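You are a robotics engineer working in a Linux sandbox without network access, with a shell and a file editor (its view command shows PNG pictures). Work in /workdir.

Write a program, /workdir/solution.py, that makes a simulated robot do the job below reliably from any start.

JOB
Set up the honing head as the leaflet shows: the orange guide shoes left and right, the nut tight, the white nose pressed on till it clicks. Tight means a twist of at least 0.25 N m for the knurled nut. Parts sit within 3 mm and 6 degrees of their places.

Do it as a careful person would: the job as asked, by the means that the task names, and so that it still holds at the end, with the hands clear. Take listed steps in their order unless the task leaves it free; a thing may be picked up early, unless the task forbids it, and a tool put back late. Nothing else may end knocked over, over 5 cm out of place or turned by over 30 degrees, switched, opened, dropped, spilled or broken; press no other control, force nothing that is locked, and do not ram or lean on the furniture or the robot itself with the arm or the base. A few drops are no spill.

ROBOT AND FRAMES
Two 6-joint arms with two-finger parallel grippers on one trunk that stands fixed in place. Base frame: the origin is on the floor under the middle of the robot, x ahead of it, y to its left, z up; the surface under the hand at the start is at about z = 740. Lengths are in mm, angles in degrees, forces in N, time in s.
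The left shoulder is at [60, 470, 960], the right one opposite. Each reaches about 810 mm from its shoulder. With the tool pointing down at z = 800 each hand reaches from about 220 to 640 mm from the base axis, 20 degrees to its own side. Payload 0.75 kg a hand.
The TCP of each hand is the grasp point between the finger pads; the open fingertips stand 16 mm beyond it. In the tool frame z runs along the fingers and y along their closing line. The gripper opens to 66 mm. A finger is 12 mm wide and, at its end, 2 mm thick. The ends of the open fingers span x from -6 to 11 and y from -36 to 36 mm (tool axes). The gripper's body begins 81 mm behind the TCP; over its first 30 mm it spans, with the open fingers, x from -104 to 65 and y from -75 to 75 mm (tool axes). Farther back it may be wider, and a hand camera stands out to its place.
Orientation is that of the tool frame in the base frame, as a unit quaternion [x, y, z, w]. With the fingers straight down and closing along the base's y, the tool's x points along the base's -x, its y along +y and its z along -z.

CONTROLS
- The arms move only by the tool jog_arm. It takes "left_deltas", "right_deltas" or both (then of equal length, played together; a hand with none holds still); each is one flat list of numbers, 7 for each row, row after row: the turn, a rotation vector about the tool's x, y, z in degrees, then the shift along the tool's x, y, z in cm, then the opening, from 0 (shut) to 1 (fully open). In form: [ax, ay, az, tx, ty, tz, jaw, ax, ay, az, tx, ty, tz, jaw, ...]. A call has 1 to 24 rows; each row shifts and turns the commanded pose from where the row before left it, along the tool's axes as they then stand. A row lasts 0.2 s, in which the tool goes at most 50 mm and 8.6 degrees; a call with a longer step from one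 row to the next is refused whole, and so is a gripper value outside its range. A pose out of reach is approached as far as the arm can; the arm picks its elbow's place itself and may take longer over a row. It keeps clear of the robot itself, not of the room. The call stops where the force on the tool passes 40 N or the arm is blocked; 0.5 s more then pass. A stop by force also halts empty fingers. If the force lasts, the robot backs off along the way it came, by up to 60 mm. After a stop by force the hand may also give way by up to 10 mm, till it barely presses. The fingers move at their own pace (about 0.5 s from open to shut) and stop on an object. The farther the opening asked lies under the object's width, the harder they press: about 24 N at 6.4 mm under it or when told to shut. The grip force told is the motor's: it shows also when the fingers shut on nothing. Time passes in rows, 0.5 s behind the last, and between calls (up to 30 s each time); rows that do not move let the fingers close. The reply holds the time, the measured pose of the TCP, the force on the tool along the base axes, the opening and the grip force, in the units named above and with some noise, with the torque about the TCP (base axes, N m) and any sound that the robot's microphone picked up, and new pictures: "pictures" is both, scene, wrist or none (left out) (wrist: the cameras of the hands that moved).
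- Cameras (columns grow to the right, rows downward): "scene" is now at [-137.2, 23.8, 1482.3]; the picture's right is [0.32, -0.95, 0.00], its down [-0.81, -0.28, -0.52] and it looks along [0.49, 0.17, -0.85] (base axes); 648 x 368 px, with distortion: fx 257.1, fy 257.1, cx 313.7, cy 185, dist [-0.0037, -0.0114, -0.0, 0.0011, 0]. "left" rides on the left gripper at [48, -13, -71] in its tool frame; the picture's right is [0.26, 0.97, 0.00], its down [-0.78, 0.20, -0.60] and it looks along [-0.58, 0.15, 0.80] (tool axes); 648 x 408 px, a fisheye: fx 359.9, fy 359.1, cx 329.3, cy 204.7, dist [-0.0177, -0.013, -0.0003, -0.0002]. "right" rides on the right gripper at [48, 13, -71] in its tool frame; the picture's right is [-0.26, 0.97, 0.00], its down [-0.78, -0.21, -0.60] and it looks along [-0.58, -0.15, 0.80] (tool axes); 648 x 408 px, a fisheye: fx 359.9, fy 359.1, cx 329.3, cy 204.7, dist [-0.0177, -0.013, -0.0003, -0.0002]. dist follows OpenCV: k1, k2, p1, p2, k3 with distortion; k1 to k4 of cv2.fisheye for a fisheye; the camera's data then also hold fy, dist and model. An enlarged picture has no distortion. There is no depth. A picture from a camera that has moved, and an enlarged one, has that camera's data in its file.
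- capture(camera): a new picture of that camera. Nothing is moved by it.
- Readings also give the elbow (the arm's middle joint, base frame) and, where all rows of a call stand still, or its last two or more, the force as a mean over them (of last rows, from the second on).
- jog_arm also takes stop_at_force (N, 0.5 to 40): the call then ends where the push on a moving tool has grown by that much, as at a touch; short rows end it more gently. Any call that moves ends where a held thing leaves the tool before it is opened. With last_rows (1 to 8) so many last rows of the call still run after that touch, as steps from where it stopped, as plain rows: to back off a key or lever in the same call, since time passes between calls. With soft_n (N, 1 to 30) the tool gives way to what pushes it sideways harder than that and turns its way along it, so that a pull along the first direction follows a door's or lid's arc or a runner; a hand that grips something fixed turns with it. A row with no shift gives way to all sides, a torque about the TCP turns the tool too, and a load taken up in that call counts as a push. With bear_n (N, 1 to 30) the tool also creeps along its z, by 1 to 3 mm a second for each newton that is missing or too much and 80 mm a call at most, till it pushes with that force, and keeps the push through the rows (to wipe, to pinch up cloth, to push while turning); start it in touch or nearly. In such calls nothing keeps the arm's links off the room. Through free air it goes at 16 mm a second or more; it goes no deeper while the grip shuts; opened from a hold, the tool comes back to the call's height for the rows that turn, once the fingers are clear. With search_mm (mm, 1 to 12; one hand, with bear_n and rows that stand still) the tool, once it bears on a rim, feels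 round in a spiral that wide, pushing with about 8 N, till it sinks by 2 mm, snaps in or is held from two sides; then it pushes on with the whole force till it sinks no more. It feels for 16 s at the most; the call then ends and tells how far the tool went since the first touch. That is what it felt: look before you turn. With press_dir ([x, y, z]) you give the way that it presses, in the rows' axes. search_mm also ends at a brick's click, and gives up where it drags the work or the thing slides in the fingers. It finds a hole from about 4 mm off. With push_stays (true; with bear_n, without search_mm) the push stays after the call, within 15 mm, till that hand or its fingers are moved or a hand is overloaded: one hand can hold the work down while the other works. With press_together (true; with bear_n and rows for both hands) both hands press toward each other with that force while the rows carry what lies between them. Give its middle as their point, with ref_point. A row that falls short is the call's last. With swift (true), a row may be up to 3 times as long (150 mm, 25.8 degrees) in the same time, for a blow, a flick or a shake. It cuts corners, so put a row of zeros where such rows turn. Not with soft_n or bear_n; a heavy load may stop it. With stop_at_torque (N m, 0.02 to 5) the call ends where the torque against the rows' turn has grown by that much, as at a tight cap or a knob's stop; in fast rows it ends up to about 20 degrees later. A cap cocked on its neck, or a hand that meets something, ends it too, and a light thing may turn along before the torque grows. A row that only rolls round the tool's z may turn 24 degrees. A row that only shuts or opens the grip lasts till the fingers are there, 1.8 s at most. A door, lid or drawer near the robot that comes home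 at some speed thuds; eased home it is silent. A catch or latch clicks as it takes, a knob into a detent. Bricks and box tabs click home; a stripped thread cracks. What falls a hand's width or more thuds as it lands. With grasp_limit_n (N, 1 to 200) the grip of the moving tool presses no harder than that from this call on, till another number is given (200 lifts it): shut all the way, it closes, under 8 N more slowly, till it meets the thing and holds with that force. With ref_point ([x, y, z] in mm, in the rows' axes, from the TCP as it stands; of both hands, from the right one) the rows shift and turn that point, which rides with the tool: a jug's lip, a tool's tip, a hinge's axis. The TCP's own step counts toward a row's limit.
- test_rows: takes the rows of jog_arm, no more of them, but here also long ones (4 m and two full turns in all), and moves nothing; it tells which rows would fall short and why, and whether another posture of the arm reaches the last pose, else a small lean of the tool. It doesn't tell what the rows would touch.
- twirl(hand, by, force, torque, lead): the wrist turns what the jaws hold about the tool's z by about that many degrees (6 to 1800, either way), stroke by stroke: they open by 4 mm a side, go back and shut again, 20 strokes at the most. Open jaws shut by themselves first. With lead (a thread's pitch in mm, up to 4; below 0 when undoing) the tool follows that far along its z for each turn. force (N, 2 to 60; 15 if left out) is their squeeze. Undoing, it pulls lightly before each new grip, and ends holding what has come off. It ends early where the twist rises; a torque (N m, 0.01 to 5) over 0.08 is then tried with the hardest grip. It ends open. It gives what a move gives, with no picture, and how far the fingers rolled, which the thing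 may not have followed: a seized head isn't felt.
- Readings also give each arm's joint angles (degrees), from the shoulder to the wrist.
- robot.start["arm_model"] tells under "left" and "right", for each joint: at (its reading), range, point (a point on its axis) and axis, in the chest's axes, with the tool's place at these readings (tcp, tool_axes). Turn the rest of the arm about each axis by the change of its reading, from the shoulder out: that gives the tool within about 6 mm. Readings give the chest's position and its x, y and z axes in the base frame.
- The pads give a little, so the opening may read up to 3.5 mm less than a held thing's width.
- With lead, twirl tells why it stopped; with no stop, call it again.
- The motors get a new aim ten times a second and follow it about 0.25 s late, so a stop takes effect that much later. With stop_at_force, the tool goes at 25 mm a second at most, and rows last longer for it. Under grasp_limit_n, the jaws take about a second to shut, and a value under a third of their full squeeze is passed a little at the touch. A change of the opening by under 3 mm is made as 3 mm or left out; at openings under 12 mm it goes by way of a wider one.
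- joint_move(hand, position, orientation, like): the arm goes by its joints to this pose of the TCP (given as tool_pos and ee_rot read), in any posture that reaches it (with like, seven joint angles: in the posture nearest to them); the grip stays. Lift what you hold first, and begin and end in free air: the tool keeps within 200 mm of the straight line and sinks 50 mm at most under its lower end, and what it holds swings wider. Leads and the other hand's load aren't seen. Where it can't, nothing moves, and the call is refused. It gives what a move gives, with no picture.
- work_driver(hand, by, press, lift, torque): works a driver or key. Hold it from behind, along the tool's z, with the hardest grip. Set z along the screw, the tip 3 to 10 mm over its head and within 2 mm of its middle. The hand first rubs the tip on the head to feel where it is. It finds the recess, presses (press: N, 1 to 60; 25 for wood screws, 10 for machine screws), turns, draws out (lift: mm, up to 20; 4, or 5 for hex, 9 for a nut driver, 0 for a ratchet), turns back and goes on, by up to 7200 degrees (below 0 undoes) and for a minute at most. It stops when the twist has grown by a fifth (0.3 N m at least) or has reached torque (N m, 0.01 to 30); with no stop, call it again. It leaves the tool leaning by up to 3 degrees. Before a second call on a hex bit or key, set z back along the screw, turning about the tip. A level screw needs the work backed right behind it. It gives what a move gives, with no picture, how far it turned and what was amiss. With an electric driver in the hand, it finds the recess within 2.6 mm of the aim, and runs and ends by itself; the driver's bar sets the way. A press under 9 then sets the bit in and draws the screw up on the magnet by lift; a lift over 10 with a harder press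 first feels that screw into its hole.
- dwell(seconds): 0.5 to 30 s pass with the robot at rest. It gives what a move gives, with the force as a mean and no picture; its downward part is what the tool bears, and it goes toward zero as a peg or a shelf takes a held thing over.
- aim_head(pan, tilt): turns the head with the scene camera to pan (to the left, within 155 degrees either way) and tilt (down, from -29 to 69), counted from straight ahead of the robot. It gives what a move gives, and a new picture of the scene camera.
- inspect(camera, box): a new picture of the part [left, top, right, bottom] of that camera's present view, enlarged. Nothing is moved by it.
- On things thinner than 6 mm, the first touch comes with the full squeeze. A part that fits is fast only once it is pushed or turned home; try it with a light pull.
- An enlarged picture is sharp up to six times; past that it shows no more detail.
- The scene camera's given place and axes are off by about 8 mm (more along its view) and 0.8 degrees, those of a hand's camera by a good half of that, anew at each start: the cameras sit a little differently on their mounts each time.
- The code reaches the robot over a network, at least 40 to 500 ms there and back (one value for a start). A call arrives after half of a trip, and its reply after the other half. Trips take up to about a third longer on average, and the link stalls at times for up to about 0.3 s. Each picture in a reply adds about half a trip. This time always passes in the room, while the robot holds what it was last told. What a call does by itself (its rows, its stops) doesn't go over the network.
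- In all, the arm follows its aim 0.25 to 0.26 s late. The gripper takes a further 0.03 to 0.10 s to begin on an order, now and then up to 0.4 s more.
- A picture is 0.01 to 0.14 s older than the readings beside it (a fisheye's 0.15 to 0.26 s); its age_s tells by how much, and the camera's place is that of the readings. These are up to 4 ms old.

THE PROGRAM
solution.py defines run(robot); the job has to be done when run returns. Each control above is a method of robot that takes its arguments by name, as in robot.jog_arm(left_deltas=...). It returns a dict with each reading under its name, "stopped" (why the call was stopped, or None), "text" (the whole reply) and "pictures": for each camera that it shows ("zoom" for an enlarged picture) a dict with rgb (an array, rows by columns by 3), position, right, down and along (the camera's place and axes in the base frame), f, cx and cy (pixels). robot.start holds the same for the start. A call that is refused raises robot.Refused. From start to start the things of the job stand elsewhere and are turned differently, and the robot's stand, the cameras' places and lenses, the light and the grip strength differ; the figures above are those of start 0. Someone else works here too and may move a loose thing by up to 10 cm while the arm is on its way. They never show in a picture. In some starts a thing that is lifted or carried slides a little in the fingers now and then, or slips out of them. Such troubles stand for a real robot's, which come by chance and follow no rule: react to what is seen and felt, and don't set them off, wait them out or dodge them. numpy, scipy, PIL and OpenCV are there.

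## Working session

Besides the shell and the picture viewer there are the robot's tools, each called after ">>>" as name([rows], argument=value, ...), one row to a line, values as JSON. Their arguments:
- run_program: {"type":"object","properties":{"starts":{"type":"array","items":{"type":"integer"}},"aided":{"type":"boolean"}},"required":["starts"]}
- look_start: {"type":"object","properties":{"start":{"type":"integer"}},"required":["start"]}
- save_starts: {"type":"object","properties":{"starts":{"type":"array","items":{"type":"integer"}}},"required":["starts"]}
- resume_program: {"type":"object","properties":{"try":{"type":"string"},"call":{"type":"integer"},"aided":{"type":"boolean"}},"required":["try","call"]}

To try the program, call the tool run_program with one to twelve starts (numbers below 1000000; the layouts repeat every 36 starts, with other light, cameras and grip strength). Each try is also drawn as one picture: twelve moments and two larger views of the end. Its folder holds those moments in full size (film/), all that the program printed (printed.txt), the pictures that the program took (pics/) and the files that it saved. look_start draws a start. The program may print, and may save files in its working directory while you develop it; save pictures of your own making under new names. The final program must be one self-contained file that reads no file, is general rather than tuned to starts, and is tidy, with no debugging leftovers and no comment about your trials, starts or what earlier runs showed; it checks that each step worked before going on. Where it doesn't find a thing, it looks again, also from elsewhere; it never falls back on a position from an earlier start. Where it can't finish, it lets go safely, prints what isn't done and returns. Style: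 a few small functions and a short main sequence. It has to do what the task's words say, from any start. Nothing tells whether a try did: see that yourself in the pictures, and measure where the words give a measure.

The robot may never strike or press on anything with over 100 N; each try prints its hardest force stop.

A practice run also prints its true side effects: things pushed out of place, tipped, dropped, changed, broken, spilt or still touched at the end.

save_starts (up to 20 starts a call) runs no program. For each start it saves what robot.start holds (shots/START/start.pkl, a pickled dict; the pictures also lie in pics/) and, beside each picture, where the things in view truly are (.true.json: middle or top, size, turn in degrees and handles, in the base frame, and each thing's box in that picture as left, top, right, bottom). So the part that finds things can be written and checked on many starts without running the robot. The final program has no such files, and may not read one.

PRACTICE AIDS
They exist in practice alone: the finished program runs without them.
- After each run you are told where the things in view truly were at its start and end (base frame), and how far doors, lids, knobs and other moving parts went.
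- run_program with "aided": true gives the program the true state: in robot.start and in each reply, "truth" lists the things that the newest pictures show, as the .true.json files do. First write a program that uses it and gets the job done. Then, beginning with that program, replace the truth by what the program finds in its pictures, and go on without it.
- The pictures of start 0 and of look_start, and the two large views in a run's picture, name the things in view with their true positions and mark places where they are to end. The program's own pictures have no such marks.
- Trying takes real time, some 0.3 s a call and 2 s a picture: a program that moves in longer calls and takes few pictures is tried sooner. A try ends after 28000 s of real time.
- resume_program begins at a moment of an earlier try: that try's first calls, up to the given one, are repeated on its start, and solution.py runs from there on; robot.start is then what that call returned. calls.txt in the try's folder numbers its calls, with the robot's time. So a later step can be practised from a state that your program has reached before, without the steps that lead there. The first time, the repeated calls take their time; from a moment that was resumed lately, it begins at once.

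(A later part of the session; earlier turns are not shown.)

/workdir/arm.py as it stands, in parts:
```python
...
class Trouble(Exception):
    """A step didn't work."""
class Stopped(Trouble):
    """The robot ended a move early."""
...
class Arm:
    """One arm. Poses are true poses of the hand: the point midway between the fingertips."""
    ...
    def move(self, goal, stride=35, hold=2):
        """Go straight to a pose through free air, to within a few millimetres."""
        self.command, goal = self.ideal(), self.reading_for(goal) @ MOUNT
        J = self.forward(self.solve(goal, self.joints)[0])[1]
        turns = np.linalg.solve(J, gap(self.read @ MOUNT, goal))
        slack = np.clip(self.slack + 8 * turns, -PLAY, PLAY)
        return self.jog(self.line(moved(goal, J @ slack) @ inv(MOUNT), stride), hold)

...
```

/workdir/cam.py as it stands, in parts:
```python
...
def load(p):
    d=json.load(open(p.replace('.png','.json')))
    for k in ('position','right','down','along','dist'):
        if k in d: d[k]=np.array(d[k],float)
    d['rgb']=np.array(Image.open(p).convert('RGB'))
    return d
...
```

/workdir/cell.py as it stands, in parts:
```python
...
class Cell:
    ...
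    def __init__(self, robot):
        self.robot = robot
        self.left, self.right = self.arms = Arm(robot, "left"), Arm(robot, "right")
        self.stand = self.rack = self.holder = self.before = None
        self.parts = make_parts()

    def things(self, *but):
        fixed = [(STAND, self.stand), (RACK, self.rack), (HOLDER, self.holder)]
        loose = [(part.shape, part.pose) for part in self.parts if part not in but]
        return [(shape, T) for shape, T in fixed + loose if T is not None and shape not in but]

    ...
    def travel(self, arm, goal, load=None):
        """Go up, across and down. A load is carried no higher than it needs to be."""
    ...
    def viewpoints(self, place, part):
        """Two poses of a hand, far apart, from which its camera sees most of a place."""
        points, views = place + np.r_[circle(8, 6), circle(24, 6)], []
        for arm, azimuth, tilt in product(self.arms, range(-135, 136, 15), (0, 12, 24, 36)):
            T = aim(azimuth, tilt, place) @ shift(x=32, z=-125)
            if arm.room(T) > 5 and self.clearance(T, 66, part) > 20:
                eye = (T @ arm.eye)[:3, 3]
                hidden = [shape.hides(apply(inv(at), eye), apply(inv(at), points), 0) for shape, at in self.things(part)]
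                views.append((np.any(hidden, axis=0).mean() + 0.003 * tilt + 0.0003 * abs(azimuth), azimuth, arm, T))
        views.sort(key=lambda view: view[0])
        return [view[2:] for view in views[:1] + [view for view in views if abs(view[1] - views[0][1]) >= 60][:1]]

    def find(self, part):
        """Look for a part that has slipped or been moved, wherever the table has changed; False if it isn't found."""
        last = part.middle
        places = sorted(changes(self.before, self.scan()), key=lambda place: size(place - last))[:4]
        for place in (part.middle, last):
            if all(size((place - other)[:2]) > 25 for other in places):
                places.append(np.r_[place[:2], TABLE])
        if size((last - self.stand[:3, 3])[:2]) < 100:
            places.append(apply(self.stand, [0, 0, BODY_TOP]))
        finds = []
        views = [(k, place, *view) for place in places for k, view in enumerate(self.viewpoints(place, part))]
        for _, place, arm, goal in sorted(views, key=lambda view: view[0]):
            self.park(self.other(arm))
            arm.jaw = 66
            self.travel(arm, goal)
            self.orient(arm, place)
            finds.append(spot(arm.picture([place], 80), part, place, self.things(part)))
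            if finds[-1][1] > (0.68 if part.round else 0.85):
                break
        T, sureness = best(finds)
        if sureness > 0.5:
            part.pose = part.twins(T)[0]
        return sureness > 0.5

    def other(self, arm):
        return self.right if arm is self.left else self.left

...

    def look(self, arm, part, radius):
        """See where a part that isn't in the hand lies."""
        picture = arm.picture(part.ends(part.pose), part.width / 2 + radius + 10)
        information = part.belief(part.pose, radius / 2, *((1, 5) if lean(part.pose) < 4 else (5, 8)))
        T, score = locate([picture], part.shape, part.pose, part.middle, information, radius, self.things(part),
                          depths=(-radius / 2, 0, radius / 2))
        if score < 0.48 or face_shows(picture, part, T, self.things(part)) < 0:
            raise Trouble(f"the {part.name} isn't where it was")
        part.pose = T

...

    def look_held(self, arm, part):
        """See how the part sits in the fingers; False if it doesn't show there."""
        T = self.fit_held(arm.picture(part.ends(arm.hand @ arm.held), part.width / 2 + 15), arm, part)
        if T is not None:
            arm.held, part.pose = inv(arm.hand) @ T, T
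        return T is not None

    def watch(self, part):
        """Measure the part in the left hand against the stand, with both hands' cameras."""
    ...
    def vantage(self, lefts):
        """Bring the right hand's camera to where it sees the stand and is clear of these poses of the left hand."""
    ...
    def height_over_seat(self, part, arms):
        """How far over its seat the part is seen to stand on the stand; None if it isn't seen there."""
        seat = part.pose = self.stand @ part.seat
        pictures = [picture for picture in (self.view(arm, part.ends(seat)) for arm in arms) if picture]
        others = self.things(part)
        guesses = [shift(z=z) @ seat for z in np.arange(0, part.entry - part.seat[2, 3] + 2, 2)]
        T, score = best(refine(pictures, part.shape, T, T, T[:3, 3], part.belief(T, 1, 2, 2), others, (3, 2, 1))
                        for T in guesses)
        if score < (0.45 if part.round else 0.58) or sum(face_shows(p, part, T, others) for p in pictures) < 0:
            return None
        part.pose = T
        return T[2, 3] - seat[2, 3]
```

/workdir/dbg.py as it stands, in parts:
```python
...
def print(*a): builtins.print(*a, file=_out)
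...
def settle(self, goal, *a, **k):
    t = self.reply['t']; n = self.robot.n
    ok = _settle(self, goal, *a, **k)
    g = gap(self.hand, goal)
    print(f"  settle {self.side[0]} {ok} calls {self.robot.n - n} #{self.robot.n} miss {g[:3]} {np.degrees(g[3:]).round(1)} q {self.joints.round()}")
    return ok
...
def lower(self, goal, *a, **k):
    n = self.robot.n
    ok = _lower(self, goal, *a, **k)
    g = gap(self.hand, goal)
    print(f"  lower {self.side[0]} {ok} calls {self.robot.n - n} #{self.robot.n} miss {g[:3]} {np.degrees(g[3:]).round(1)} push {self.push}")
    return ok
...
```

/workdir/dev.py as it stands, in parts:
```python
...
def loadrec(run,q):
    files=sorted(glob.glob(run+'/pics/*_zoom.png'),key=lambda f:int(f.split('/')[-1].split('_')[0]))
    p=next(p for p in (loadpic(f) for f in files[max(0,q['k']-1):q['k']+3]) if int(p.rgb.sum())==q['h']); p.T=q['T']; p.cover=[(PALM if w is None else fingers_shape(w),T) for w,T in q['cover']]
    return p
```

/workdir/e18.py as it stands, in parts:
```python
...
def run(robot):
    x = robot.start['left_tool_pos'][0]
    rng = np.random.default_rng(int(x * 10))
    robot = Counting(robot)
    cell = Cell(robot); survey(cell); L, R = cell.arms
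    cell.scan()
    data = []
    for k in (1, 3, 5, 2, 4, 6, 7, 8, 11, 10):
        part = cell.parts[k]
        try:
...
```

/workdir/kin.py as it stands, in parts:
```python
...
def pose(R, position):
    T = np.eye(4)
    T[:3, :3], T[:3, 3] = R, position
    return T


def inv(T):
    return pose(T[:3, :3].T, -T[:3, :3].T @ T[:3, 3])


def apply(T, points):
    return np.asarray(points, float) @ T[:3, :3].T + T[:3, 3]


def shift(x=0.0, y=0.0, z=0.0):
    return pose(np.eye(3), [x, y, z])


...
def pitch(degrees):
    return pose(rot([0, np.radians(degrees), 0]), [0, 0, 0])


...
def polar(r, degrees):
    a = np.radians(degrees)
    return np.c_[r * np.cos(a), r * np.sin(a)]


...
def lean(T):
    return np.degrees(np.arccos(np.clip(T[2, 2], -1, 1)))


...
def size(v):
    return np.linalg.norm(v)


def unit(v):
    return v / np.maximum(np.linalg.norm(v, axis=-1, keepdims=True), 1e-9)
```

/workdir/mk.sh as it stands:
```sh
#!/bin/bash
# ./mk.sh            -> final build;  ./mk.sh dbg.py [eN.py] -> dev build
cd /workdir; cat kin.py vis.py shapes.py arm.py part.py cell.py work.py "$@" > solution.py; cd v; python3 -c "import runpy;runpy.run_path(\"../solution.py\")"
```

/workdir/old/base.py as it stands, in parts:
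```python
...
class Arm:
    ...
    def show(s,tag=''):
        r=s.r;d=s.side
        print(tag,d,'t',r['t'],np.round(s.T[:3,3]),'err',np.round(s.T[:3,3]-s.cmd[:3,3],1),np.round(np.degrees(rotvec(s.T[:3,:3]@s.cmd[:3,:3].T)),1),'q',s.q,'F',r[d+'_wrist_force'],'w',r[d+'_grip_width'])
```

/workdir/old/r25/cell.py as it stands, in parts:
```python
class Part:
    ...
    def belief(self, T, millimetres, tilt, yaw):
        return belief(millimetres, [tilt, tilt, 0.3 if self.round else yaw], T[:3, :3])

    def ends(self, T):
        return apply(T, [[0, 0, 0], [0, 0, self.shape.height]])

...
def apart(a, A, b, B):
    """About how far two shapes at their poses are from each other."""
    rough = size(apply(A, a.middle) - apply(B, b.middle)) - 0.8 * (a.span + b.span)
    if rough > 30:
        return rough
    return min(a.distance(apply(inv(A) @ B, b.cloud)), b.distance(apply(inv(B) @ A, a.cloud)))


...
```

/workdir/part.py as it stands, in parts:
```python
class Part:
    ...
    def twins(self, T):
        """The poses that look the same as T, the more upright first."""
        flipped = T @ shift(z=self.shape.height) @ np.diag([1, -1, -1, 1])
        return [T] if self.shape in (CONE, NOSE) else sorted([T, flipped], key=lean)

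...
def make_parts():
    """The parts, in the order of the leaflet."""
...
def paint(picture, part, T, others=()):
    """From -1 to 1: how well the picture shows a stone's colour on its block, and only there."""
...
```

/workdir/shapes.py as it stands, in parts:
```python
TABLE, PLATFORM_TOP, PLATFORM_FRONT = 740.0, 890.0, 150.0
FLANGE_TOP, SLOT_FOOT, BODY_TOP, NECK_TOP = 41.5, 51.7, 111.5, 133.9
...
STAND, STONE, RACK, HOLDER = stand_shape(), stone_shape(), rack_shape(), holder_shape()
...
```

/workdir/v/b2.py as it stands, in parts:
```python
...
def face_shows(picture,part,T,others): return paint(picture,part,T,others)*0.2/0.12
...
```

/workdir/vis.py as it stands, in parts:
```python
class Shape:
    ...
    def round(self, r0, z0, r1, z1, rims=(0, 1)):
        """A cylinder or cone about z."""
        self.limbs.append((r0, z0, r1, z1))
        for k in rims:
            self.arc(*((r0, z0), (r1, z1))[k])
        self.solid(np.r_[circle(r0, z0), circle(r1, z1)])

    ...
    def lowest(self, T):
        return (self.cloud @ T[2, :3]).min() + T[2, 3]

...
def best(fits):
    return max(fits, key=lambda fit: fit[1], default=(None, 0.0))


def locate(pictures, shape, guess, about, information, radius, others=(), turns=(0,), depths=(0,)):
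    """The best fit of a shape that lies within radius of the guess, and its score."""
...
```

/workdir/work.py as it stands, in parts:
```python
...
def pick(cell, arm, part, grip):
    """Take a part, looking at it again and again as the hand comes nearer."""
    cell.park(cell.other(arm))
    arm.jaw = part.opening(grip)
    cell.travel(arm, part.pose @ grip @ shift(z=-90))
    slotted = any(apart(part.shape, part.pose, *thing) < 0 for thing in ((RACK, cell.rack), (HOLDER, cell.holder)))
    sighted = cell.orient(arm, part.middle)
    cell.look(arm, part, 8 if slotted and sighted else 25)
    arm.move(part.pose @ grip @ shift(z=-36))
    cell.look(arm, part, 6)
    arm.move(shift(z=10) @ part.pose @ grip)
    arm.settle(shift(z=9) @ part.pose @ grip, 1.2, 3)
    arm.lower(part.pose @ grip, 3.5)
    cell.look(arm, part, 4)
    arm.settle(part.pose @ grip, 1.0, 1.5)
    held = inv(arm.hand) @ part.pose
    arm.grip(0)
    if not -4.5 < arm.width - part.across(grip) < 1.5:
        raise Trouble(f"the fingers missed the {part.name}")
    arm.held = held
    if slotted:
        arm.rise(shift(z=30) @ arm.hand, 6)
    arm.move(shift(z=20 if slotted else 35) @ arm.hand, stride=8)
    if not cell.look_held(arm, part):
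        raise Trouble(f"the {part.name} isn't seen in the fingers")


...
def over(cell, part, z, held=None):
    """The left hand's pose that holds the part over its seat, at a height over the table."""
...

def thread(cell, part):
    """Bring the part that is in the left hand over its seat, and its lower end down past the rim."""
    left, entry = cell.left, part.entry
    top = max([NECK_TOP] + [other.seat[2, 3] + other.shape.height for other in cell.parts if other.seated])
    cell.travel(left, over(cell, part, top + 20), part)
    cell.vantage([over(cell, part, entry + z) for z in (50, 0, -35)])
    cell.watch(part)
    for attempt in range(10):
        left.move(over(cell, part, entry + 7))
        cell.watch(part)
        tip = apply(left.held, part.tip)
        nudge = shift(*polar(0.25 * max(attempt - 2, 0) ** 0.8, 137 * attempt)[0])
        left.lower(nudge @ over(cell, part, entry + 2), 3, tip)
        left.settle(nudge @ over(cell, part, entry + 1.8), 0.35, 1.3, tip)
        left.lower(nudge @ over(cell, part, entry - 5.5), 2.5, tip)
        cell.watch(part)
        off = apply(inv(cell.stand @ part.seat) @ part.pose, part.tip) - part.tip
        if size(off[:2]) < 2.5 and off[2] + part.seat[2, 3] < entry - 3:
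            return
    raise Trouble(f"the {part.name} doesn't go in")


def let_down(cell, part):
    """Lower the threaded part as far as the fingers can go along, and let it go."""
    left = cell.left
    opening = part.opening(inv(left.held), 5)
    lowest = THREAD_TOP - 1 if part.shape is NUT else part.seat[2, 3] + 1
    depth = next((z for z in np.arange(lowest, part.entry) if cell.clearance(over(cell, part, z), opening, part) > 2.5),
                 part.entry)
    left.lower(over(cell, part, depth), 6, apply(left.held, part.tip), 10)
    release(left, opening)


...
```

```bash
cd /workdir && cat > v/g1.py <<'EOF'
exec(open('/workdir/dev.py').read())
exec(open('/workdir/part.py').read())
out=[]
parts=make_parts()
for s in (0,5,7,9):
    run=f'runs/027_start{s}'
    sc={int(l.split()[0][1:]):float(l.split()[2][2:]) for l in open(run+'/log.txt') if l.startswith('  L') and ' STONE ' in l}
    for n,score in sc.items():
        d=pickle.load(open(f'{run}/L{n:03d}.pkl','rb')); q=d['pics'][0]
        try: p=loadrec(run,q)
        except StopIteration: continue
        others=[(globals()[a],T) for a,T in d['others']]
        out.append((s,n,score,round(max(paint(p,parts[k],d['T'],others) for k in (1,3)),2)))
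A=np.array(out); good=A[A[:,2]>0.72]
print(len(good),np.percentile(good[:,3],[0,1,5,20,50])); print(good[good[:,3]<0.1])
mid=A[(A[:,2]<=0.72)&(A[:,2]>=0.48)]; print(mid)
EOF
python3 v/g1.py
```

```text
310 [-0.56  0.13  0.7   0.79  0.84]
[[  5.   201.     0.74  -0.5 ]
 [  5.   202.     0.84   0.09]
 [  5.   208.     0.8   -0.56]]
[[  5.    51.     0.53   0.03]
 [  5.    53.     0.56   0.71]
 [  5.    54.     0.49  -0.11]
 [  5.    55.     0.48  -0.1 ]
 [  5.    56.     0.62  -0.21]
 [  5.    60.     0.69   0.85]
 [  5.    61.     0.64  -0.19]
 [  5.    63.     0.61   0.85]
 [  5.    65.     0.5   -0.65]
 [  5.    69.     0.64   0.79]
 [  5.    92.     0.5   -0.14]
 [  5.    93.     0.51   0.  ]
 [  5.    94.     0.51  -0.14]
 [  5.    96.     0.5   -0.29]
 [  5.    97.     0.56  -0.29]
 [  5.   106.     0.57  -0.36]
 [  5.   107.     0.5   -0.47]
 [  5.   108.     0.51  -0.85]
 [  5.   109.     0.57  -0.36]
 [  5.   110.     0.7   -0.48]
 [  5.   111.     0.71  -0.46]
 [  5.   117.     0.49  -0.75]
 [  5.   121.     0.69   0.72]
 [  5.   122.     0.57   0.69]
 [  5.   127.     0.56  -0.28]
 [  5.   130.     0.56  -0.22]
 [  5.   154.     0.68   0.7 ]
 [  5.   155.     0.56   0.79]
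 [  5.   157.     0.66   0.48]
 [  5.   158.     0.67   0.67]
 [  5.   159.     0.57   0.31]
 [  5.   168.     0.65  -0.71]
 [  5.   183.     0.51  -0.71]
 [  5.   184.     0.54  -0.71]
 [  5.   187.     0.55  -0.71]
 [  5.   188.     0.52  -0.71]
 [  5.   194.     0.65  -0.4 ]
 [  9.    90.     0.72   0.85]
 [  9.   132.     0.66   0.6 ]
 [  9.   176.     0.72   0.88]
 [  9.   251.     0.56   0.88]
 [  9.   252.     0.59   0.88]
 [  9.   253.     0.62   0.88]]
```

```bash
cd /workdir && python3 - <<'EOF'
s=open('cell.py').read()
s=s.replace('''        self.parts = make_parts()
''','''        self.parts, self.dice = make_parts(), np.random.default_rng(0)
''')
s=s.replace('''                views.append((np.any(hidden, axis=0).mean() + 0.003 * tilt + 0.0003 * abs(azimuth), azimuth, arm, T))
''','''                views.append((np.any(hidden, axis=0).mean() + 0.003 * tilt + 0.06 * self.dice.random(), azimuth, arm, T))
''')
s=s.replace('''            if finds[-1][1] > (0.68 if part.round else 0.85):''','''            if finds[-1][1] > (0.68 if part.round else 0.88):''')
old=s[s.index('    def look(self'):s.index('    def look_held')]
new='''    def match(self, picture, part, guess, about, information, radius):
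        """The part's pose within radius of a guess, and its score; a stone's colour has to show."""
        others = self.things(part)
        T, score = locate([picture], part.shape, guess, about, information, radius, others,
                          depths=(-radius / 2, 0, radius / 2))
        return T, score + 0.4 * min(0, paint(picture, part, T, others))

    def look(self, arm, part, radius):
        """See where a part that isn't in the hand lies."""
        picture = arm.picture(part.ends(part.pose), part.width / 2 + radius + 10)
        information = part.belief(part.pose, radius / 2, *((1, 5) if lean(part.pose) < 4 else (5, 8)))
        T, score = self.match(picture, part, part.pose, part.middle, information, radius)
        if score < 0.48:
            raise Trouble(f"the {part.name} isn't where it was")
        part.pose = T

    def fit_held(self, picture, arm, part):
        """The pose of the part in an arm's fingers, where it may have slid or swung; None if it doesn't show."""
        hand, fits = arm.hand, []
        for swings, radius in (((0,), 5), ((-24, -12, 0, 12, 24), 14), ((-60, -48, -36, 36, 48, 60), 14)):
            guesses = [hand @ pitch(swing) @ arm.held for swing in swings]
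            fits += [self.match(picture, part, T, hand[:3, 3], part.belief(T, radius / 2, 3, 3), radius) for T in guesses]
            T, score = best(fits)
            if score > (0.6 if part.round else 0.7):
                break
        return T if score > 0.5 else None

'''
s=s.replace(old,new)
s=s.replace('''sum(face_shows(p, part, T, others) for p in pictures) < 0:''','''sum(paint(p, part, T, others) for p in pictures) < -0.2:''')
open('cell.py','w').write(s)

s=open('work.py').read()
s=s.replace('''    slotted = any(apart(part.shape, part.pose, *thing) < 0 for thing in ((RACK, cell.rack), (HOLDER, cell.holder)))
''','''    slotted = lean(part.twins(part.pose)[0]) < 35 and any(
        apart(part.shape, part.pose, *thing) < 0 for thing in ((RACK, cell.rack), (HOLDER, cell.holder)))
''')
old=s[s.index('def thread('):s.index('def let_down(')]
new='''def thread(cell, part):
    """Bring the part that is in the left hand over its seat, and its lower end down past the rim."""
    left, entry = cell.left, part.entry
    top = max([NECK_TOP] + [other.seat[2, 3] + other.shape.height for other in cell.parts if other.seated])
    off_neck = shift(*3 * unit(cell.stand[:3, :2] @ part.seat[:2, 3]))
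    cell.travel(left, off_neck @ over(cell, part, top + 20), part)
    cell.vantage([over(cell, part, entry + z) for z in (50, 0, -35)])
    cell.watch(part)
    for attempt in range(10):
        left.move(off_neck @ over(cell, part, np.clip(part.pose[2, 3] - TABLE + 5, entry + 9, top + 12)))
        left.lower(off_neck @ over(cell, part, entry + 7), 6, apply(left.held, part.tip))
        cell.watch(part)
        tip = apply(left.held, part.tip)
        nudge = shift(*polar(0.25 * max(attempt - 2, 0) ** 0.8, 137 * attempt)[0])
        left.settle(nudge @ over(cell, part, entry + 6), 1.5, 3, tip)
        left.lower(nudge @ over(cell, part, entry + 2), 3, tip)
        left.settle(nudge @ over(cell, part, entry + 1.8), 0.35, 1.3, tip)
        left.lower(nudge @ over(cell, part, entry - 5.5), 2.5, tip)
        cell.watch(part)
        off = apply(inv(cell.stand @ part.seat) @ part.pose, part.tip) - part.tip
        if size(off[:2]) < 2.5 and off[2] + part.seat[2, 3] < entry - 3 and lean(part.pose) < 6:
            return
    raise Trouble(f"the {part.name} doesn't go in")


'''
s=s.replace(old,new)
open('work.py','w').write(s)
EOF
grep -n "face_shows\|\.skin" *.py | grep -v solution; grep -h '^<watch' runs/027_start{0,7,9}/log.txt | awk '{$1="";$2="";print}' | tr -d '[]' | awk '$3<0{print}' | awk '{printf "%s %s %s | %s %s\n",$1,$2,$3,$4,$5}'
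```

```text
part.py:8:        self.hold, self.width, self.skin, self.colour, self.hue = hold, width, skin, colour, hue
part.py:60:        change = np.log(picture.colour(apply(T, self.skin)) / self.colour)
-0.09 -0.39 -6.65 | 1.03 2.11
-0.5 0.62 -7.33 | 0.05 1.64
0.15 0.29 -5.59 | 0.83 -1.15
-0.42 -0.11 -5.72 | 1.62 0.5
-0.08 0. -5.23 | 9.88 -7.73
0.06 0.14 -7.48 | 0.01 1.
-0.14 -0.25 -4.73 | 1.52 0.38
0.49 0.14 -4.78 | 1.15 -0.01
0.18 0.09 -5.7 | 1.24 -0.64
0.57 0.18 -5.4 | 0.27 2.25
-0.15 0.11 -5.26 | 0.28 1.38
-0.01 1. -7.03 | 0.09 2.61
0.6 0.43 -5.69 | -0.82 -0.86
1.35 0.68 -4.91 | -0.34 -0.19
-0.19 -0.11 -6.71 | 0.67 0.28
1.04 -0.53 -0.49 | 1.25 2.53
-0.04 0.12 -5.96 | -0.14 0.23
0.17 0. -6.35 | -0.19 0.37
0.42 0.17 -6.05 | -0.17 1.29
0.2 0.07 -7.69 | 0.49 0.46
0.49 1.38 -0.09 | 0.29 0.12
-0.33 -0.2 -6.61 | 0.73 0.01
0.16 0.04 -7.92 | 0.9 0.79
1.09 -0.23 -6.62 | 0.65 2.72
0.61 -0.68 -5.46 | -1.01 1.07
0.33 0.21 -7.27 | 0.03 2.54
-0.55 -0.12 -7.3 | -1.44 -0.34
-0.04 -0.95 -5.06 | -0.61 0.46
-0.25 -0.03 -8.05 | -1.07 -0.61
0.13 0.48 -6.48 | 0.51 0.51
0.8 -0.69 -1.71 | -0.67 -0.31
0.22 -0.39 -4.76 | 0.84 0.4
```

```bash
cd /workdir && python3 - <<'EOF'
import pickle
print({s:pickle.load(open(f'shots/{s}/start.pkl','rb'))['left_tool_pos'][0] for s in range(20)})
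EOF
cat > e28.py <<'EOF'

# dev only: forced drops
MODE = {}
_jog2, NOW = Arm.jog, dict(part=None, left=0, p=0)
def jog2(self, path, hold=2, **options):
    r = _jog2(self, path, hold, **options)
    part = NOW['part']
    if self.held is not None and NOW['left'] and path and self.width > 4 and part.shape.lowest(self.hand @ self.held) > TABLE + 22 and DICE[0].random() < NOW['p']:
        NOW['left'] -= 1; NOW['p'] = 0.07
        print(f'FORCED drop of {part.name} #{self.robot.n} at {apply(self.hand @ self.held, part.shape.middle).round()}')
        self.jaw = min(66, self.width + 6); _jog2(self, [], 3); self.jaw = 0; _jog2(self, [], 1)
        self.command, self.slack = self.read, np.zeros(6)
        raise Stopped('forced')
    return r
Arm.jog = jog2
DICE = [None]
_mount2 = mount
def mount(cell, part):
    key = round(cell.robot.start['left_tool_pos'][0], 1)
    if DICE[0] is None: DICE[0] = np.random.default_rng(int(key * 10) + SEED)
    k = cell.parts.index(part)
    if k not in MODE[key]: return
    NOW.update(part=part, left=MODE[key][k], p=0.4)
    try: _mount2(cell, part)
    except Trouble as t:
        print('Giving up on', part.name, t)
    NOW['left'] = 0
EOF
```

```text
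{0: 324.2, 1: 329.1, 2: 338.0, 3: 329.7, 4: 406.2, 5: 323.7, 6: 329.2, 7: 328.0, 8: 324.1, 9: 333.3, 10: 268.9, 11: 325.2, 12: 325.7, 13: 328.2, 14: 331.2, 15: 306.8, 16: 314.9, 17: 313.4, 18: 339.0, 19: 321.4}
```

```bash
cd /workdir && cat >> e28.py <<'EOF'
SEED = 0
ROUND, STONES = {0: 2, 7: 2, 8: 2, 9: 2, 10: 2, 11: 2}, {0: 0, 1: 2, 2: 1, 3: 1, 4: 1, 5: 1, 6: 2}
MODE.update({338.0: ROUND, 329.7: ROUND, 329.2: STONES, 324.1: STONES})
EOF
./mk.sh dbg.py e28.py && python3 -m pyflakes solution.py 2>/dev/null | head; cat off.py | head -40
```

```text
exec(open('/workdir/dev.py').read())
for f in ('arm.py','part.py','cell.py','work.py'): exec(compile(open('/workdir/'+f).read(),f,'exec'))
import time
class Fake:
    def __init__(s,k): s.start=pickle.load(open(f'/workdir/shots/{k}/start.pkl','rb'))
def fake_cell(k):
    cell=Cell(Fake(k)); cell.stand=shift(550,50,TABLE); cell.rack=shift(580,-200.5,TABLE); cell.holder=shift(620,240,TABLE)
    t=json.load(open(glob.glob(f'/workdir/shots/{k}/**/*scene*.true.json',recursive=True)[0])); t=t if isinstance(t,list) else t['things']
    P=cell.parts
    for p,y in zip(P[1:7],POCKETS[::-1]): p.pose=p.home=cell.rack@shift(y=y,z=4)
    for p,y in zip(P[7:9],HOLES[::-1]): p.pose=p.home=cell.holder@shift(y=y,z=4)@spin(89)
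    for i,n in ((0,'lower keeper'),(9,'upper keeper'),(10,'nut'),(11,'nose')):
        x=[x for x in t if n in x['name']]
        P[i].pose=shift(*x[0]['centre'][:2],TABLE) if x else None
    return cell
```

>>> run_program(starts=[2,3,6,8])

```text
start 2: the program ran to its end; ended at 5464 s after 2103 calls; force stops 0; side effects: none; picture: runs/028_start2/film.png
truly, at the start (base frame, mm): lower keeper ring middle [373.0, 177.0, 745.0], turned -71.0 degrees; honing stone middle [580.0, -88.0, 774.0], turned 180.0 degrees; honing stone middle [580.0, -133.0, 774.0], turned 180.0 degrees; honing stone middle [580.0, -178.0, 774.0], turned 180.0 degrees; honing stone middle [580.0, -223.0, 774.0], turned 180.0 degrees; guide shoe middle [580.0, -268.0, 774.0], turned 180.0 degrees; guide shoe middle [580.0, -313.0, 774.0], turned 180.0 degrees; return spring middle [620.0, 262.0, 767.0], turned -90.0 degrees; feed cone middle [620.0, 218.0, 775.0], turned -90.0 degrees; upper keeper ring middle [541.0, 215.0, 745.0], turned -127.0 degrees; knurled nut middle [508.0, -82.0, 746.0], turned -56.0 degrees; pilot nose middle [537.0, -212.0, 753.0], turned -99.0 degrees
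truly, at the end (base frame, mm): lower keeper ring middle [550.0, 50.0, 785.0], turned -160.0 degrees; honing stone middle [580.0, -88.0, 774.0], turned 180.0 degrees; honing stone middle [580.0, -133.0, 774.0], turned 180.0 degrees; honing stone middle [580.0, -178.0, 774.0], turned 180.0 degrees; honing stone middle [580.0, -223.0, 774.0], turned 180.0 degrees; guide shoe middle [580.0, -268.0, 774.0], turned 180.0 degrees; guide shoe middle [580.0, -313.0, 774.0], turned 180.0 degrees; return spring middle [550.0, 49.0, 813.0], turned -147.0 degrees; feed cone middle [480.0, 128.0, 748.0], turned -123.0 degrees; upper keeper ring middle [550.0, 50.0, 856.0], turned -115.0 degrees; knurled nut middle [369.0, -17.0, 746.0], turned 15.0 degrees; pilot nose middle [667.0, -43.0, 753.0], turned -54.0 degrees
FORCED drop of black ring #38 at [380. 169. 784.]
At the black ring: forced.
FORCED drop of black ring #77 at [559.  41. 890.]
At the black ring: forced.
FORCED drop of spring #230 at [626. 258. 795.]
At the spring: forced.
FORCED drop of spring #268 at [624. 259. 797.]
At the spring: forced.
At the spring: the spring isn't where it was.
FORCED drop of feed cone #456 at [626. 215. 793.]
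At the feed cone: forced.
FORCED drop of feed cone #504 at [559.  44. 913.]
At the feed cone: forced.
FORCED drop of red ring #539 at [550. 209. 784.]
At the red ring: forced.
FORCED drop of red ring #593 at [561.  45. 893.]
At the red ring: forced.
At the red ring: the hands can't get at the red ring.
At the red ring: the hands can't get at the red ring.
At the red ring: the red ring isn't where it was.
At the red ring: the red ring isn't where it was.
At the red ring: the hands can't get at the red ring.
At the red ring: the hands can't get at the red ring.
Giving up on red ring the red ring can't be put in its place
FORCED drop of nut #924 at [523. -87. 784.]
At the nut: forced.
At the nut: the nut isn't where it was.
At the nut: the nut isn't seen over the stand.
FORCED drop of nut #1056 at [380. -20. 929.]
At the nut: the hands can't get at the nut.
At the nut: the hands can't get at the nut.
At the nut: stopped in row 7 (right hand): the held thing left the tool; the commanded pose is now the measured one.
At the nut: the nut isn't seen over the stand.
At the nut: stopped in row 7 (left hand): the held thing left the tool; the commanded pose is now the measured one.
Giving up on nut the nut can't be put in its place
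FORCED drop of nose #1608 at [ 551. -218.  791.]
At the nose: forced.
At the nose: the nose isn't where it was.
At the nose: the nose isn't seen over the stand.
At the nose: there is no free place for the nose.
FORCED drop of nose #2054 at [558.  47. 941.]
At the nose: forced.
At the nose: the hands can't get at the nose.
At the nose: the hands can't get at the nose.
At the nose: the hands can't get at the nose.
Giving up on nose the nose can't be put in its place
Not fitted: guide shoe, guide shoe, stone, stone, stone, stone, red ring, nut, nose
 calls 2103

start 3: the program ran to its end; ended at 2686 s after 1428 calls; force stops 1, the hardest at 55 N; side effects: none; picture: runs/028_start3/film.png
truly, at the start (base frame, mm): lower keeper ring middle [546.0, 192.0, 745.0], turned -122.0 degrees; honing stone middle [580.0, -88.0, 774.0], turned 180.0 degrees; honing stone middle [580.0, -133.0, 774.0], turned 180.0 degrees; honing stone middle [580.0, -178.0, 774.0], turned 180.0 degrees; honing stone middle [580.0, -223.0, 774.0], turned 180.0 degrees; guide shoe middle [580.0, -268.0, 774.0], turned 180.0 degrees; guide shoe middle [580.0, -313.0, 774.0], turned 180.0 degrees; return spring middle [620.0, 262.0, 767.0], turned -90.0 degrees; feed cone middle [620.0, 218.0, 775.0], turned -90.0 degrees; upper keeper ring middle [423.0, 218.0, 745.0], turned -77.0 degrees; knurled nut middle [418.0, 13.0, 746.0], turned -89.0 degrees; pilot nose middle [420.0, -183.0, 753.0], turned -93.0 degrees
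truly, at the end (base frame, mm): lower keeper ring middle [550.0, 50.0, 785.0], turned -166.0 degrees; honing stone middle [580.0, -88.0, 774.0], turned 180.0 degrees; honing stone middle [580.0, -133.0, 774.0], turned 180.0 degrees; honing stone middle [580.0, -178.0, 774.0], turned 180.0 degrees; honing stone middle [580.0, -223.0, 774.0], turned 180.0 degrees; guide shoe middle [580.0, -268.0, 774.0], turned 180.0 degrees; guide shoe middle [580.0, -313.0, 774.0], turned 180.0 degrees; return spring middle [550.0, 50.0, 813.0], turned -71.0 degrees; feed cone middle [550.0, 50.0, 867.0], turned -92.0 degrees; upper keeper ring middle [550.0, 50.0, 856.0], turned -30.0 degrees; knurled nut middle [361.0, -10.0, 746.0], turned -120.0 degrees; pilot nose middle [390.0, 88.0, 753.0], turned 98.0 degrees
FORCED drop of black ring #41 at [543. 180. 870.]
At the black ring: forced.
FORCED drop of black ring #110 at [543.  39. 824.]
At the black ring: forced.
FORCED drop of spring #152 at [613. 252. 797.]
At the spring: forced.
FORCED drop of spring #210 at [543.  38. 897.]
At the spring: forced.
FORCED drop of feed cone #271 at [617. 208. 809.]
At the feed cone: forced.
FORCED drop of feed cone #330 at [542.  38. 908.]
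At the feed cone: forced.
FORCED drop of red ring #365 at [545.  41. 927.]
At the red ring: forced.
At the red ring: the hands can't get at the red ring.
At the red ring: the hands can't get at the red ring.
At the red ring: the hands can't get at the red ring.
At the red ring: the hands can't get at the red ring.
At the red ring: the hands can't get at the red ring.
At the red ring: the hands can't get at the red ring.
At the red ring: the hands can't get at the red ring.
Giving up on red ring the red ring can't be put in its place
FORCED drop of nut #513 at [411.   2. 868.]
At the nut: forced.
FORCED drop of nut #542 at [477. -10. 781.]
At the nut: forced.
At the nut: the nut isn't seen over the stand.
At the nut: the nut isn't seen over the stand.
At the nut: the nut isn't seen in the fingers.
At the nut: the nut isn't seen over the stand.
At the nut: the nut isn't seen over the stand.
At the nut: the nut isn't seen over the stand.
Giving up on nut the nut can't be put in its place
FORCED drop of nose #963 at [427. -98. 784.]
At the nose: forced.
At the nose: the nose isn't seen in the fingers.
FORCED drop of nose #1042 at [430. -92. 906.]
At the nose: the nose isn't seen over the stand.
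At the nose: there is no free place for the nose.
At the nose: there is no free place for the nose.
At the nose: the nose isn't seen in the fingers.
At the nose: there is no free place for the nose.
At the nose: there is no free place for the nose.
Giving up on nose the nose can't be put in its place
Not fitted: guide shoe, guide shoe, stone, stone, stone, stone, red ring, nut, nose
 calls 1428

start 6: the program ran to its end; ended at 1793 s after 1010 calls; force stops 0; side effects: none; picture: runs/028_start6/film.png
truly, at the start (base frame, mm): lower keeper ring middle [420.0, 196.0, 745.0], turned -82.0 degrees; honing stone middle [580.0, -88.0, 774.0], turned 180.0 degrees; honing stone middle [580.0, -133.0, 774.0], turned 180.0 degrees; honing stone middle [580.0, -178.0, 774.0], turned 180.0 degrees; honing stone middle [580.0, -223.0, 774.0], turned 180.0 degrees; guide shoe middle [580.0, -268.0, 774.0], turned 180.0 degrees; guide shoe middle [580.0, -313.0, 774.0], turned 180.0 degrees; return spring middle [620.0, 262.0, 767.0], turned -90.0 degrees; feed cone middle [620.0, 218.0, 775.0], turned -90.0 degrees; upper keeper ring middle [453.0, 304.0, 745.0], turned -85.0 degrees; knurled nut middle [394.0, 20.0, 746.0], turned -89.0 degrees; pilot nose middle [370.0, -149.0, 753.0], turned -88.0 degrees
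truly, at the end (base frame, mm): lower keeper ring middle [550.0, 50.0, 785.0], turned -36.0 degrees; honing stone middle [529.0, 61.0, 820.0], turned 150.0 degrees; honing stone middle [529.0, 38.0, 820.0], turned -150.0 degrees; honing stone middle [571.0, 62.0, 820.0], turned 30.0 degrees; honing stone middle [570.0, 38.0, 820.0], turned -30.0 degrees; guide shoe middle [550.0, 26.0, 820.0], turned -90.0 degrees; guide shoe middle [550.0, 74.0, 820.0], turned 90.0 degrees; return spring middle [620.0, 262.0, 767.0], turned -90.0 degrees; feed cone middle [620.0, 218.0, 775.0], turned -90.0 degrees; upper keeper ring middle [453.0, 304.0, 745.0], turned -85.0 degrees; knurled nut middle [394.0, 20.0, 746.0], turned -89.0 degrees; pilot nose middle [370.0, -149.0, 753.0], turned -88.0 degrees
FORCED drop of guide shoe #111 at [ 481. -150.  865.]
At the guide shoe: forced.
FORCED drop of guide shoe #191 at [323. -18. 808.]
At the guide shoe: forced.
FORCED drop of guide shoe #300 at [ 589. -261.  795.]
At the guide shoe: forced.
FORCED drop of stone #451 at [ 588. -171.  806.]
At the stone: forced.
FORCED drop of stone #592 at [ 587. -217.  794.]
At the stone: forced.
FORCED drop of stone #750 at [586. -81. 792.]
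At the stone: forced.
FORCED drop of stone #897 at [ 585. -128.  826.]
At the stone: forced.
Not fitted: spring, feed cone, red ring, nut, nose
 calls 1010

start 8: the program ran to its end; ended at 2159 s after 1283 calls; force stops 0; side effects: none; picture: runs/028_start8/film.png
truly, at the start (base frame, mm): lower keeper ring middle [418.0, 120.0, 745.0], turned -102.0 degrees; honing stone middle [580.0, -88.0, 774.0], turned -180.0 degrees; honing stone middle [580.0, -132.0, 774.0], turned -180.0 degrees; honing stone middle [580.0, -177.0, 774.0], turned -180.0 degrees; honing stone middle [580.0, -223.0, 774.0], turned -180.0 degrees; guide shoe middle [580.0, -268.0, 774.0], turned -180.0 degrees; guide shoe middle [580.0, -312.0, 774.0], turned -180.0 degrees; return spring middle [620.0, 262.0, 767.0], turned -90.0 degrees; feed cone middle [620.0, 218.0, 775.0], turned -90.0 degrees; upper keeper ring middle [492.0, 277.0, 745.0], turned -96.0 degrees; knurled nut middle [386.0, -97.0, 746.0], turned -117.0 degrees; pilot nose middle [536.0, -145.0, 753.0], turned -104.0 degrees
truly, at the end (base frame, mm): lower keeper ring middle [550.0, 50.0, 785.0], turned -145.0 degrees; honing stone middle [529.0, 38.0, 820.0], turned -150.0 degrees; honing stone middle [530.0, 62.0, 820.0], turned 150.0 degrees; honing stone middle [570.0, 38.0, 820.0], turned -32.0 degrees; honing stone middle [571.0, 62.0, 820.0], turned 30.0 degrees; guide shoe middle [550.0, 74.0, 820.0], turned 90.0 degrees; guide shoe middle [550.0, 27.0, 820.0], turned -90.0 degrees; return spring middle [620.0, 262.0, 767.0], turned -90.0 degrees; feed cone middle [620.0, 218.0, 775.0], turned -90.0 degrees; upper keeper ring middle [492.0, 277.0, 745.0], turned -96.0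 degrees; knurled nut middle [350.0, -12.0, 746.0], turned -120.0 degrees; pilot nose middle [536.0, -145.0, 753.0], turned -104.0 degrees
FORCED drop of guide shoe #108 at [ 584. -269.  823.]
At the guide shoe: forced.
At the guide shoe: the guide shoe isn't where it was.
FORCED drop of guide shoe #292 at [554.  74. 937.]
At the guide shoe: forced.
FORCED drop of guide shoe #481 at [ 585. -315.  799.]
At the guide shoe: forced.
FORCED drop of stone #626 at [ 584. -223.  794.]
At the stone: forced.
FORCED drop of stone #800 at [325. -15. 807.]
At the stone: forced.
FORCED drop of stone #981 at [ 584. -135.  797.]
At the stone: forced.
FORCED drop of stone #1122 at [583. -90. 797.]
At the stone: forced.
FORCED drop of stone #1157 at [583. -88. 792.]
At the stone: forced.
Not fitted: spring, feed cone, red ring, nut, nose
 calls 1283
```

```bash
cd /workdir; grep -E '^(MOUNT|At the|FORCED|<height|<wrench|>press|   HEARD|Giving|<find|<spot|<changes|>pick|<pick|<free|<set|>thread|<watch)|STOPPED' runs/028_start2/log.txt | cut -c1-175 | sed -n '1,150p'
```

```text
MOUNT black ring 18
>pick #23 black ring left part [379.4 167.8 745. ] lean 0 hand [379.4 167.8 744.5] az 0 t 30 low g30 e20
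FORCED drop of black ring #38 at [380. 169. 784.]
At the black ring: forced.
<changes #49 [[389.0, 188.0], [359.0, 147.0]] 0s
<spot #52 S12 place [389. 188. 740.] sure 0.80 at [384. 172. 747.] lean 0 30s
<find #52 True [383.63 171.99 747.16] lean 0 32s
>pick #52 black ring left part [383.6 172.  747.2] lean 0 hand [383.6 172.  746.7] az 12 t 30 low g30 e20
<pick #69 w 58.4 F 32.9 held [0.32 0.38 5.06] [-0.2   0.34  0.57] 2s
>thread #69 black ring
<watch #76 [ 1.31  1.7  40.56] [2.77 1.12] 2s
FORCED drop of black ring #77 at [559.  41. 890.]
At the black ring: forced.
<height_over_seat #87 black ring None [0. 0. 0.] lean 0.0 3s
<changes #93 [[655.0, 50.0], [374.0, 161.0]] 0s
<spot #96 S24 place [655.  50. 740.] sure 0.56 at [608.  71. 760.] lean 75 21s
<spot #103 S25 place [374. 161. 740.] sure 0.04 at [419. 178. 765.] lean 98 20s
<spot #110 S26 place [559.  42. 740.] sure 0.46 at [618.  58. 760.] lean 90 15s
<spot #114 S27 place [560.  44. 852.] sure 0.77 at [562.  43. 851.] lean 19 25s
<find #114 True [562.19  43.48 850.8 ] lean 19 84s
>pick #114 black ring right part [562.2  43.5 850.8] lean 19 hand [562.2  43.6 851.2] az 48 t 39 low g30 e7
<pick #133 w 58.6 F 32.9 held [0.18 0.12 4.88] [-0.52  0.05  0.56] 2s
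<free_place #133 [380. -20. 740.] lean 0 hand [379.9 -20.2 744.9] az -4 t 30 low 1s
<set_down #146 [381.92 -20.08 745.  ] 2s
>pick #146 black ring left part [381.9 -20.1 745. ] lean 0 hand [381.9 -20.1 744.5] az -30 t 30 low g30 e20
<pick #164 w 58.3 F 32.8 held [ 0.25 -0.61  4.76] [-0.96 -0.19 -0.43] 2s
>thread #164 black ring
<watch #171 [-1.16 -1.97 38.67] [-0.94  0.34] 2s
<watch #180 [ 0.47 -0.17  6.67] [ 1.46 -1.34] 1s
<watch #189 [ 0.06  0.38 -5.18] [ 0.87 -0.66] 1s
<height_over_seat #208 black ring -0.9377736027512356 [ 0.21 -0.3  -0.94] lean 0.3 4s
MOUNT spring 208
>pick #214 spring left part [629.1 257.9 766.8] lean 0 hand [629.1 257.9 782. ] az -30 t 30 low g30 e9
FORCED drop of spring #230 at [626. 258. 795.]
At the spring: forced.
<changes #241 [] 0s
<spot #245 S56 place [626. 258. 740.] sure 0.70 at [627. 260. 777.] lean 2 15s
<find #245 True [626.83 260.   776.79] lean 2 16s
>pick #245 spring left part [626.8 260.  776.8] lean 2 hand [626.4 260.4 792. ] az -51 t 32 low g30 e20
FORCED drop of spring #268 at [624. 259. 797.]
At the spring: forced.
<free_place #271 [355. -20. 740.] lean 0 hand [355.3 -20.4 777.4] az -118 t 31 low 1s
<set_down #297 [355.58 -21.86 762.56] 2s
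<changes #308 [[650.0, 262.0], [354.0, -23.0]] 0s
<spot #311 S62 place [354. -23. 740.] sure 0.65 at [353. -19. 766.] lean 1 17s
<spot #319 S64 place [650. 262. 740.] sure 0.36 at [631. 302. 759.] lean 43 15s
<spot #327 S65 place [354. -23. 740.] sure 0.66 at [357. -25. 767.] lean 4 17s
<spot #336 S67 place [650. 262. 740.] sure 0.24 at [619. 257. 772.] lean 32 13s
<find #336 True [357.21 -24.93 767.07] lean 4 63s
>pick #336 spring left part [357.2 -24.9 767.1] lean 4 hand [357.8 -23.9 782.3] az -23 t 29 low g30 e20
At the spring: the spring isn't where it was.
<changes #350 [[650.0, 261.0], [354.0, -23.0]] 0s
<spot #356 S70 place [354. -23. 740.] sure 0.67 at [353. -23. 766.] lean 1 17s
<spot #364 S72 place [650. 261. 740.] sure 0.37 at [631. 302. 760.] lean 43 15s
<spot #369 S73 place [354. -23. 740.] sure 0.66 at [356. -21. 772.] lean 1 16s
<spot #375 S75 place [650. 261. 740.] sure 0.27 at [624. 259. 774.] lean 18 14s
<find #375 True [353.32 -23.28 766.15] lean 1 64s
>pick #375 spring left part [353.3 -23.3 766.2] lean 1 hand [353.2 -23.2 781.4] az -34 t 31 low g30 e20
<pick #395 w 13.8 F 33.1 held [ 0.4  -0.32 38.51] [ 0.14 -0.19  5.56] 1s
>thread #395 spring
<watch #402 [ 1.57 -3.46 15.04] [0.06 1.25] 1s
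<watch #407 [0.46 0.58 7.83] [-0.1  -0.84] 2s
<watch #422 [  0.8   -0.07 -10.05] [ 0.61 -0.86] 1s
MOUNT feed cone 432
>pick #438 feed cone left part [630.  213.1 774.8] lean 0 hand [630.  213.1 796. ] az -45 t 30 low g30 e20
FORCED drop of feed cone #456 at [626. 215. 793.]
At the feed cone: forced.
<changes #467 [] 0s
<spot #471 S97 place [625. 216. 740.] sure 0.78 at [629. 216. 779.] lean 1 11s
<find #471 True [629.03 215.82 779.04] lean 1 12s
>pick #471 feed cone left part [629.  215.8 779. ] lean 1 hand [628.7 215.9 800.3] az -36 t 31 low g30 e20
<pick #495 w 8.9 F 33.1 held [ 0.25  0.18 52.01] [ 1.37 -0.89  0.19] 1s
>thread #495 feed cone
<watch #502 [ 1.23  1.98 16.14] [0.71 0.32] 1s
FORCED drop of feed cone #504 at [559.  44. 913.]
At the feed cone: forced.
<height_over_seat #514 feed cone 0.46345938945944454 [-0.04 -0.38  0.46] lean 0.2 2s
<height_over_seat #517 feed cone 0.48594380821032246 [-0.34 -0.46  0.49] lean 0.2 2s
MOUNT red ring 517
>pick #523 red ring left part [547.9 208.7 745. ] lean 0 hand [547.9 208.7 744.5] az -60 t 30 low g30 e20
FORCED drop of red ring #539 at [550. 209. 784.]
At the red ring: forced.
<changes #550 [[541.0, 208.0]] 0s
<spot #556 S114 place [541. 208. 740.] sure 0.81 at [550. 208. 747.] lean 1 19s
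<find #556 True [549.76 207.66 747.07] lean 1 20s
>pick #556 red ring left part [549.8 207.7 747.1] lean 1 hand [549.8 207.7 746.6] az -62 t 30 low g30 e20
<pick #579 w 56.5 F 33.6 held [-0.12  0.03  5.37] [-0.2  -0.77  0.21] 2s
>thread #579 red ring
<watch #586 [ 1.44  3.51 39.29] [-0.29  0.15] 2s
FORCED drop of red ring #593 at [561.  45. 893.]
At the red ring: forced.
<free_place #598 [380. -20. 740.] lean 0 hand [380.  -20.1 745.6] az -91 t 30 low 1s
<set_down #614 [384.37 -40.05 744.97] 5s
<changes #622 [[671.0, 52.0], [541.0, 200.0], [375.0, -4.0]] 0s
<spot #625 S135 place [375.  -4. 740.] sure 0.36 at [381.   4. 766.] lean 84 23s
<spot #630 S136 place [541. 200. 740.] sure 0.39 at [597. 234. 772.] lean 69 20s
<spot #634 S137 place [671.  52. 740.] sure 0.50 at [757. -48. 758.] lean 65 21s
<spot #639 S138 place [384. -40. 740.] sure 0.41 at [381. -20. 778.] lean 96 17s
<spot #647 S139 place [375.  -4. 740.] sure 0.47 at [387.   6. 772.] lean 85 16s
<spot #654 S140 place [541. 200. 740.] sure 0.23 at [599. 174. 777.] lean 76 16s
<spot #662 S141 place [671.  52. 740.] sure 0.17 at [614.  46. 773.] lean 51 17s
<spot #669 S142 place [384. -40. 740.] sure 0.46 at [385.   3. 768.] lean 72 18s
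<find #669 True [757.37 -47.86 758.49] lean 65 151s
At the red ring: the hands can't get at the red ring.
<changes #677 [[671.0, 52.0], [541.0, 200.0], [375.0, -4.0]] 0s
<spot #680 S143 place [671.  52. 740.] sure 0.41 at [742.   8. 758.] lean 41 17s
<spot #684 S144 place [541. 200. 740.] sure 0.68 at [591. 232. 788.] lean 65 18s
<spot #691 S145 place [375.  -4. 740.] sure 0.47 at [385. -17. 779.] lean 84 18s
<spot #699 S146 place [757. -48. 740.] sure 0.71 at [820.  42. 759.] lean 70 17s
<find #699 True [819.88  41.91 758.93] lean 70 72s
At the red ring: the hands can't get at the red ring.
<changes #707 [[671.0, 52.0], [541.0, 200.0], [375.0, -4.0]] 0s
<spot #710 S147 place [671.  52. 740.] sure 0.40 at [727. -41. 755.] lean 48 17s
<spot #717 S148 place [541. 200. 740.] sure 0.20 at [603. 214. 783.] lean 89 16s
<spot #725 S149 place [375.  -4. 740.] sure 0.38 at [381.   3. 768.] lean 99 18s
<spot #729 S150 place [671.  52. 740.] sure 0.18 at [620.  93. 771.] lean 75 15s
<spot #734 S151 place [541. 200. 740.] sure 0.64 at [591. 235. 775.] lean 57 15s
<spot #739 S152 place [375.  -4. 740.] sure 0.44 at [384.  -3. 762.] lean 100 17s
<find #739 True [591.18 235.05 775.  ] lean 57 99s
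>pick #739 red ring left part [591.2 235.1 775. ] lean 123 hand [593.8 235.1 772.7] az 1 t 48 low g75 e16
At the red ring: the red ring isn't where it was.
<changes #753 [[671.0, 52.0], [541.0, 200.0], [375.0, -4.0]] 0s
<spot #759 S155 place [541. 200. 740.] sure 0.28 at [599. 215. 760.] lean 84 15s
<spot #766 S156 place [671.  52. 740.] sure 0.35 at [704.  -8. 766.] lean 46 17s
<spot #770 S157 place [375.  -4. 740.] sure 0.47 at [386.   4. 766.] lean 85 16s
<spot #778 S159 place [591. 235. 740.] sure 0.36 at [602. 215. 766.] lean 81 13s
<spot #785 S160 place [541. 200. 740.] sure 0.51 at [589. 237. 766.] lean 58 15s
<spot #790 S161 place [671.  52. 740.] sure 0.18 at [613.  55. 767.] lean 58 16s
<spot #798 S162 place [375.  -4. 740.] sure 0.39 at [387.  -7. 761.] lean 88 15s
<spot #806 S164 place [591. 235. 740.] sure 0.42 at [605. 242. 795.] lean 92 14s
<find #806 True [589.32 236.68 766.33] lean 58 123s
>pick #806 red ring left part [589.3 236.7 766.3] lean 58 hand [589.8 236.7 762.9] az 1 t 7 up g65 e16
At the red ring: the red ring isn't where it was.
<changes #822 [[671.0, 52.0], [541.0, 200.0], [375.0, -4.0]] 0s
<spot #825 S167 place [541. 200. 740.] sure 0.36 at [600. 237. 774.] lean 73 16s
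<spot #829 S168 place [671.  52. 740.] sure 0.52 at [730. -44. 753.] lean 34 17s
<spot #834 S169 place [375.  -4. 740.] sure 0.37 at [379.   0. 761.] lean 80 16s
<spot #840 S171 place [589. 237. 740.] sure 0.34 at [627. 222. 769.] lean 22 14s
<spot #847 S172 place [541. 200. 740.] sure 0.31 at [595. 234. 780.] lean 70 15s
<spot #855 S173 place [671.  52. 740.] sure 0.17 at [613.  44. 772.] lean 52 15s
<spot #862 S174 place [375.  -4. 740.] sure 0.38 at [381.   5. 765.] lean 104 17s
<spot #871 S176 place [589. 237. 740.] sure 0.46 at [605. 259. 797.] lean 92 15s
<find #871 True [730.22 -43.99 753.13] lean 34 127s
At the red ring: the hands can't get at the red ring.
<changes #882 [[671.0, 52.0], [541.0, 200.0], [376.0, -4.0]] 0s
<spot #885 S177 place [671.  52. 740.] sure 0.34 at [735.   8. 761.] lean 42 16s
<spot #889 S178 place [541. 200. 740.] sure 0.44 at [598. 239. 782.] lean 71 15s
<spot #896 S179 place [376.  -4. 740.] sure 0.42 at [380. -10. 770.] lean 95 17s
<spot #904 S180 place [730. -44. 740.] sure 0.77 at [780. -16. 771.] lean 83 16s
<find #904 True [780.47 -15.7  771.46] lean 83 66s
```

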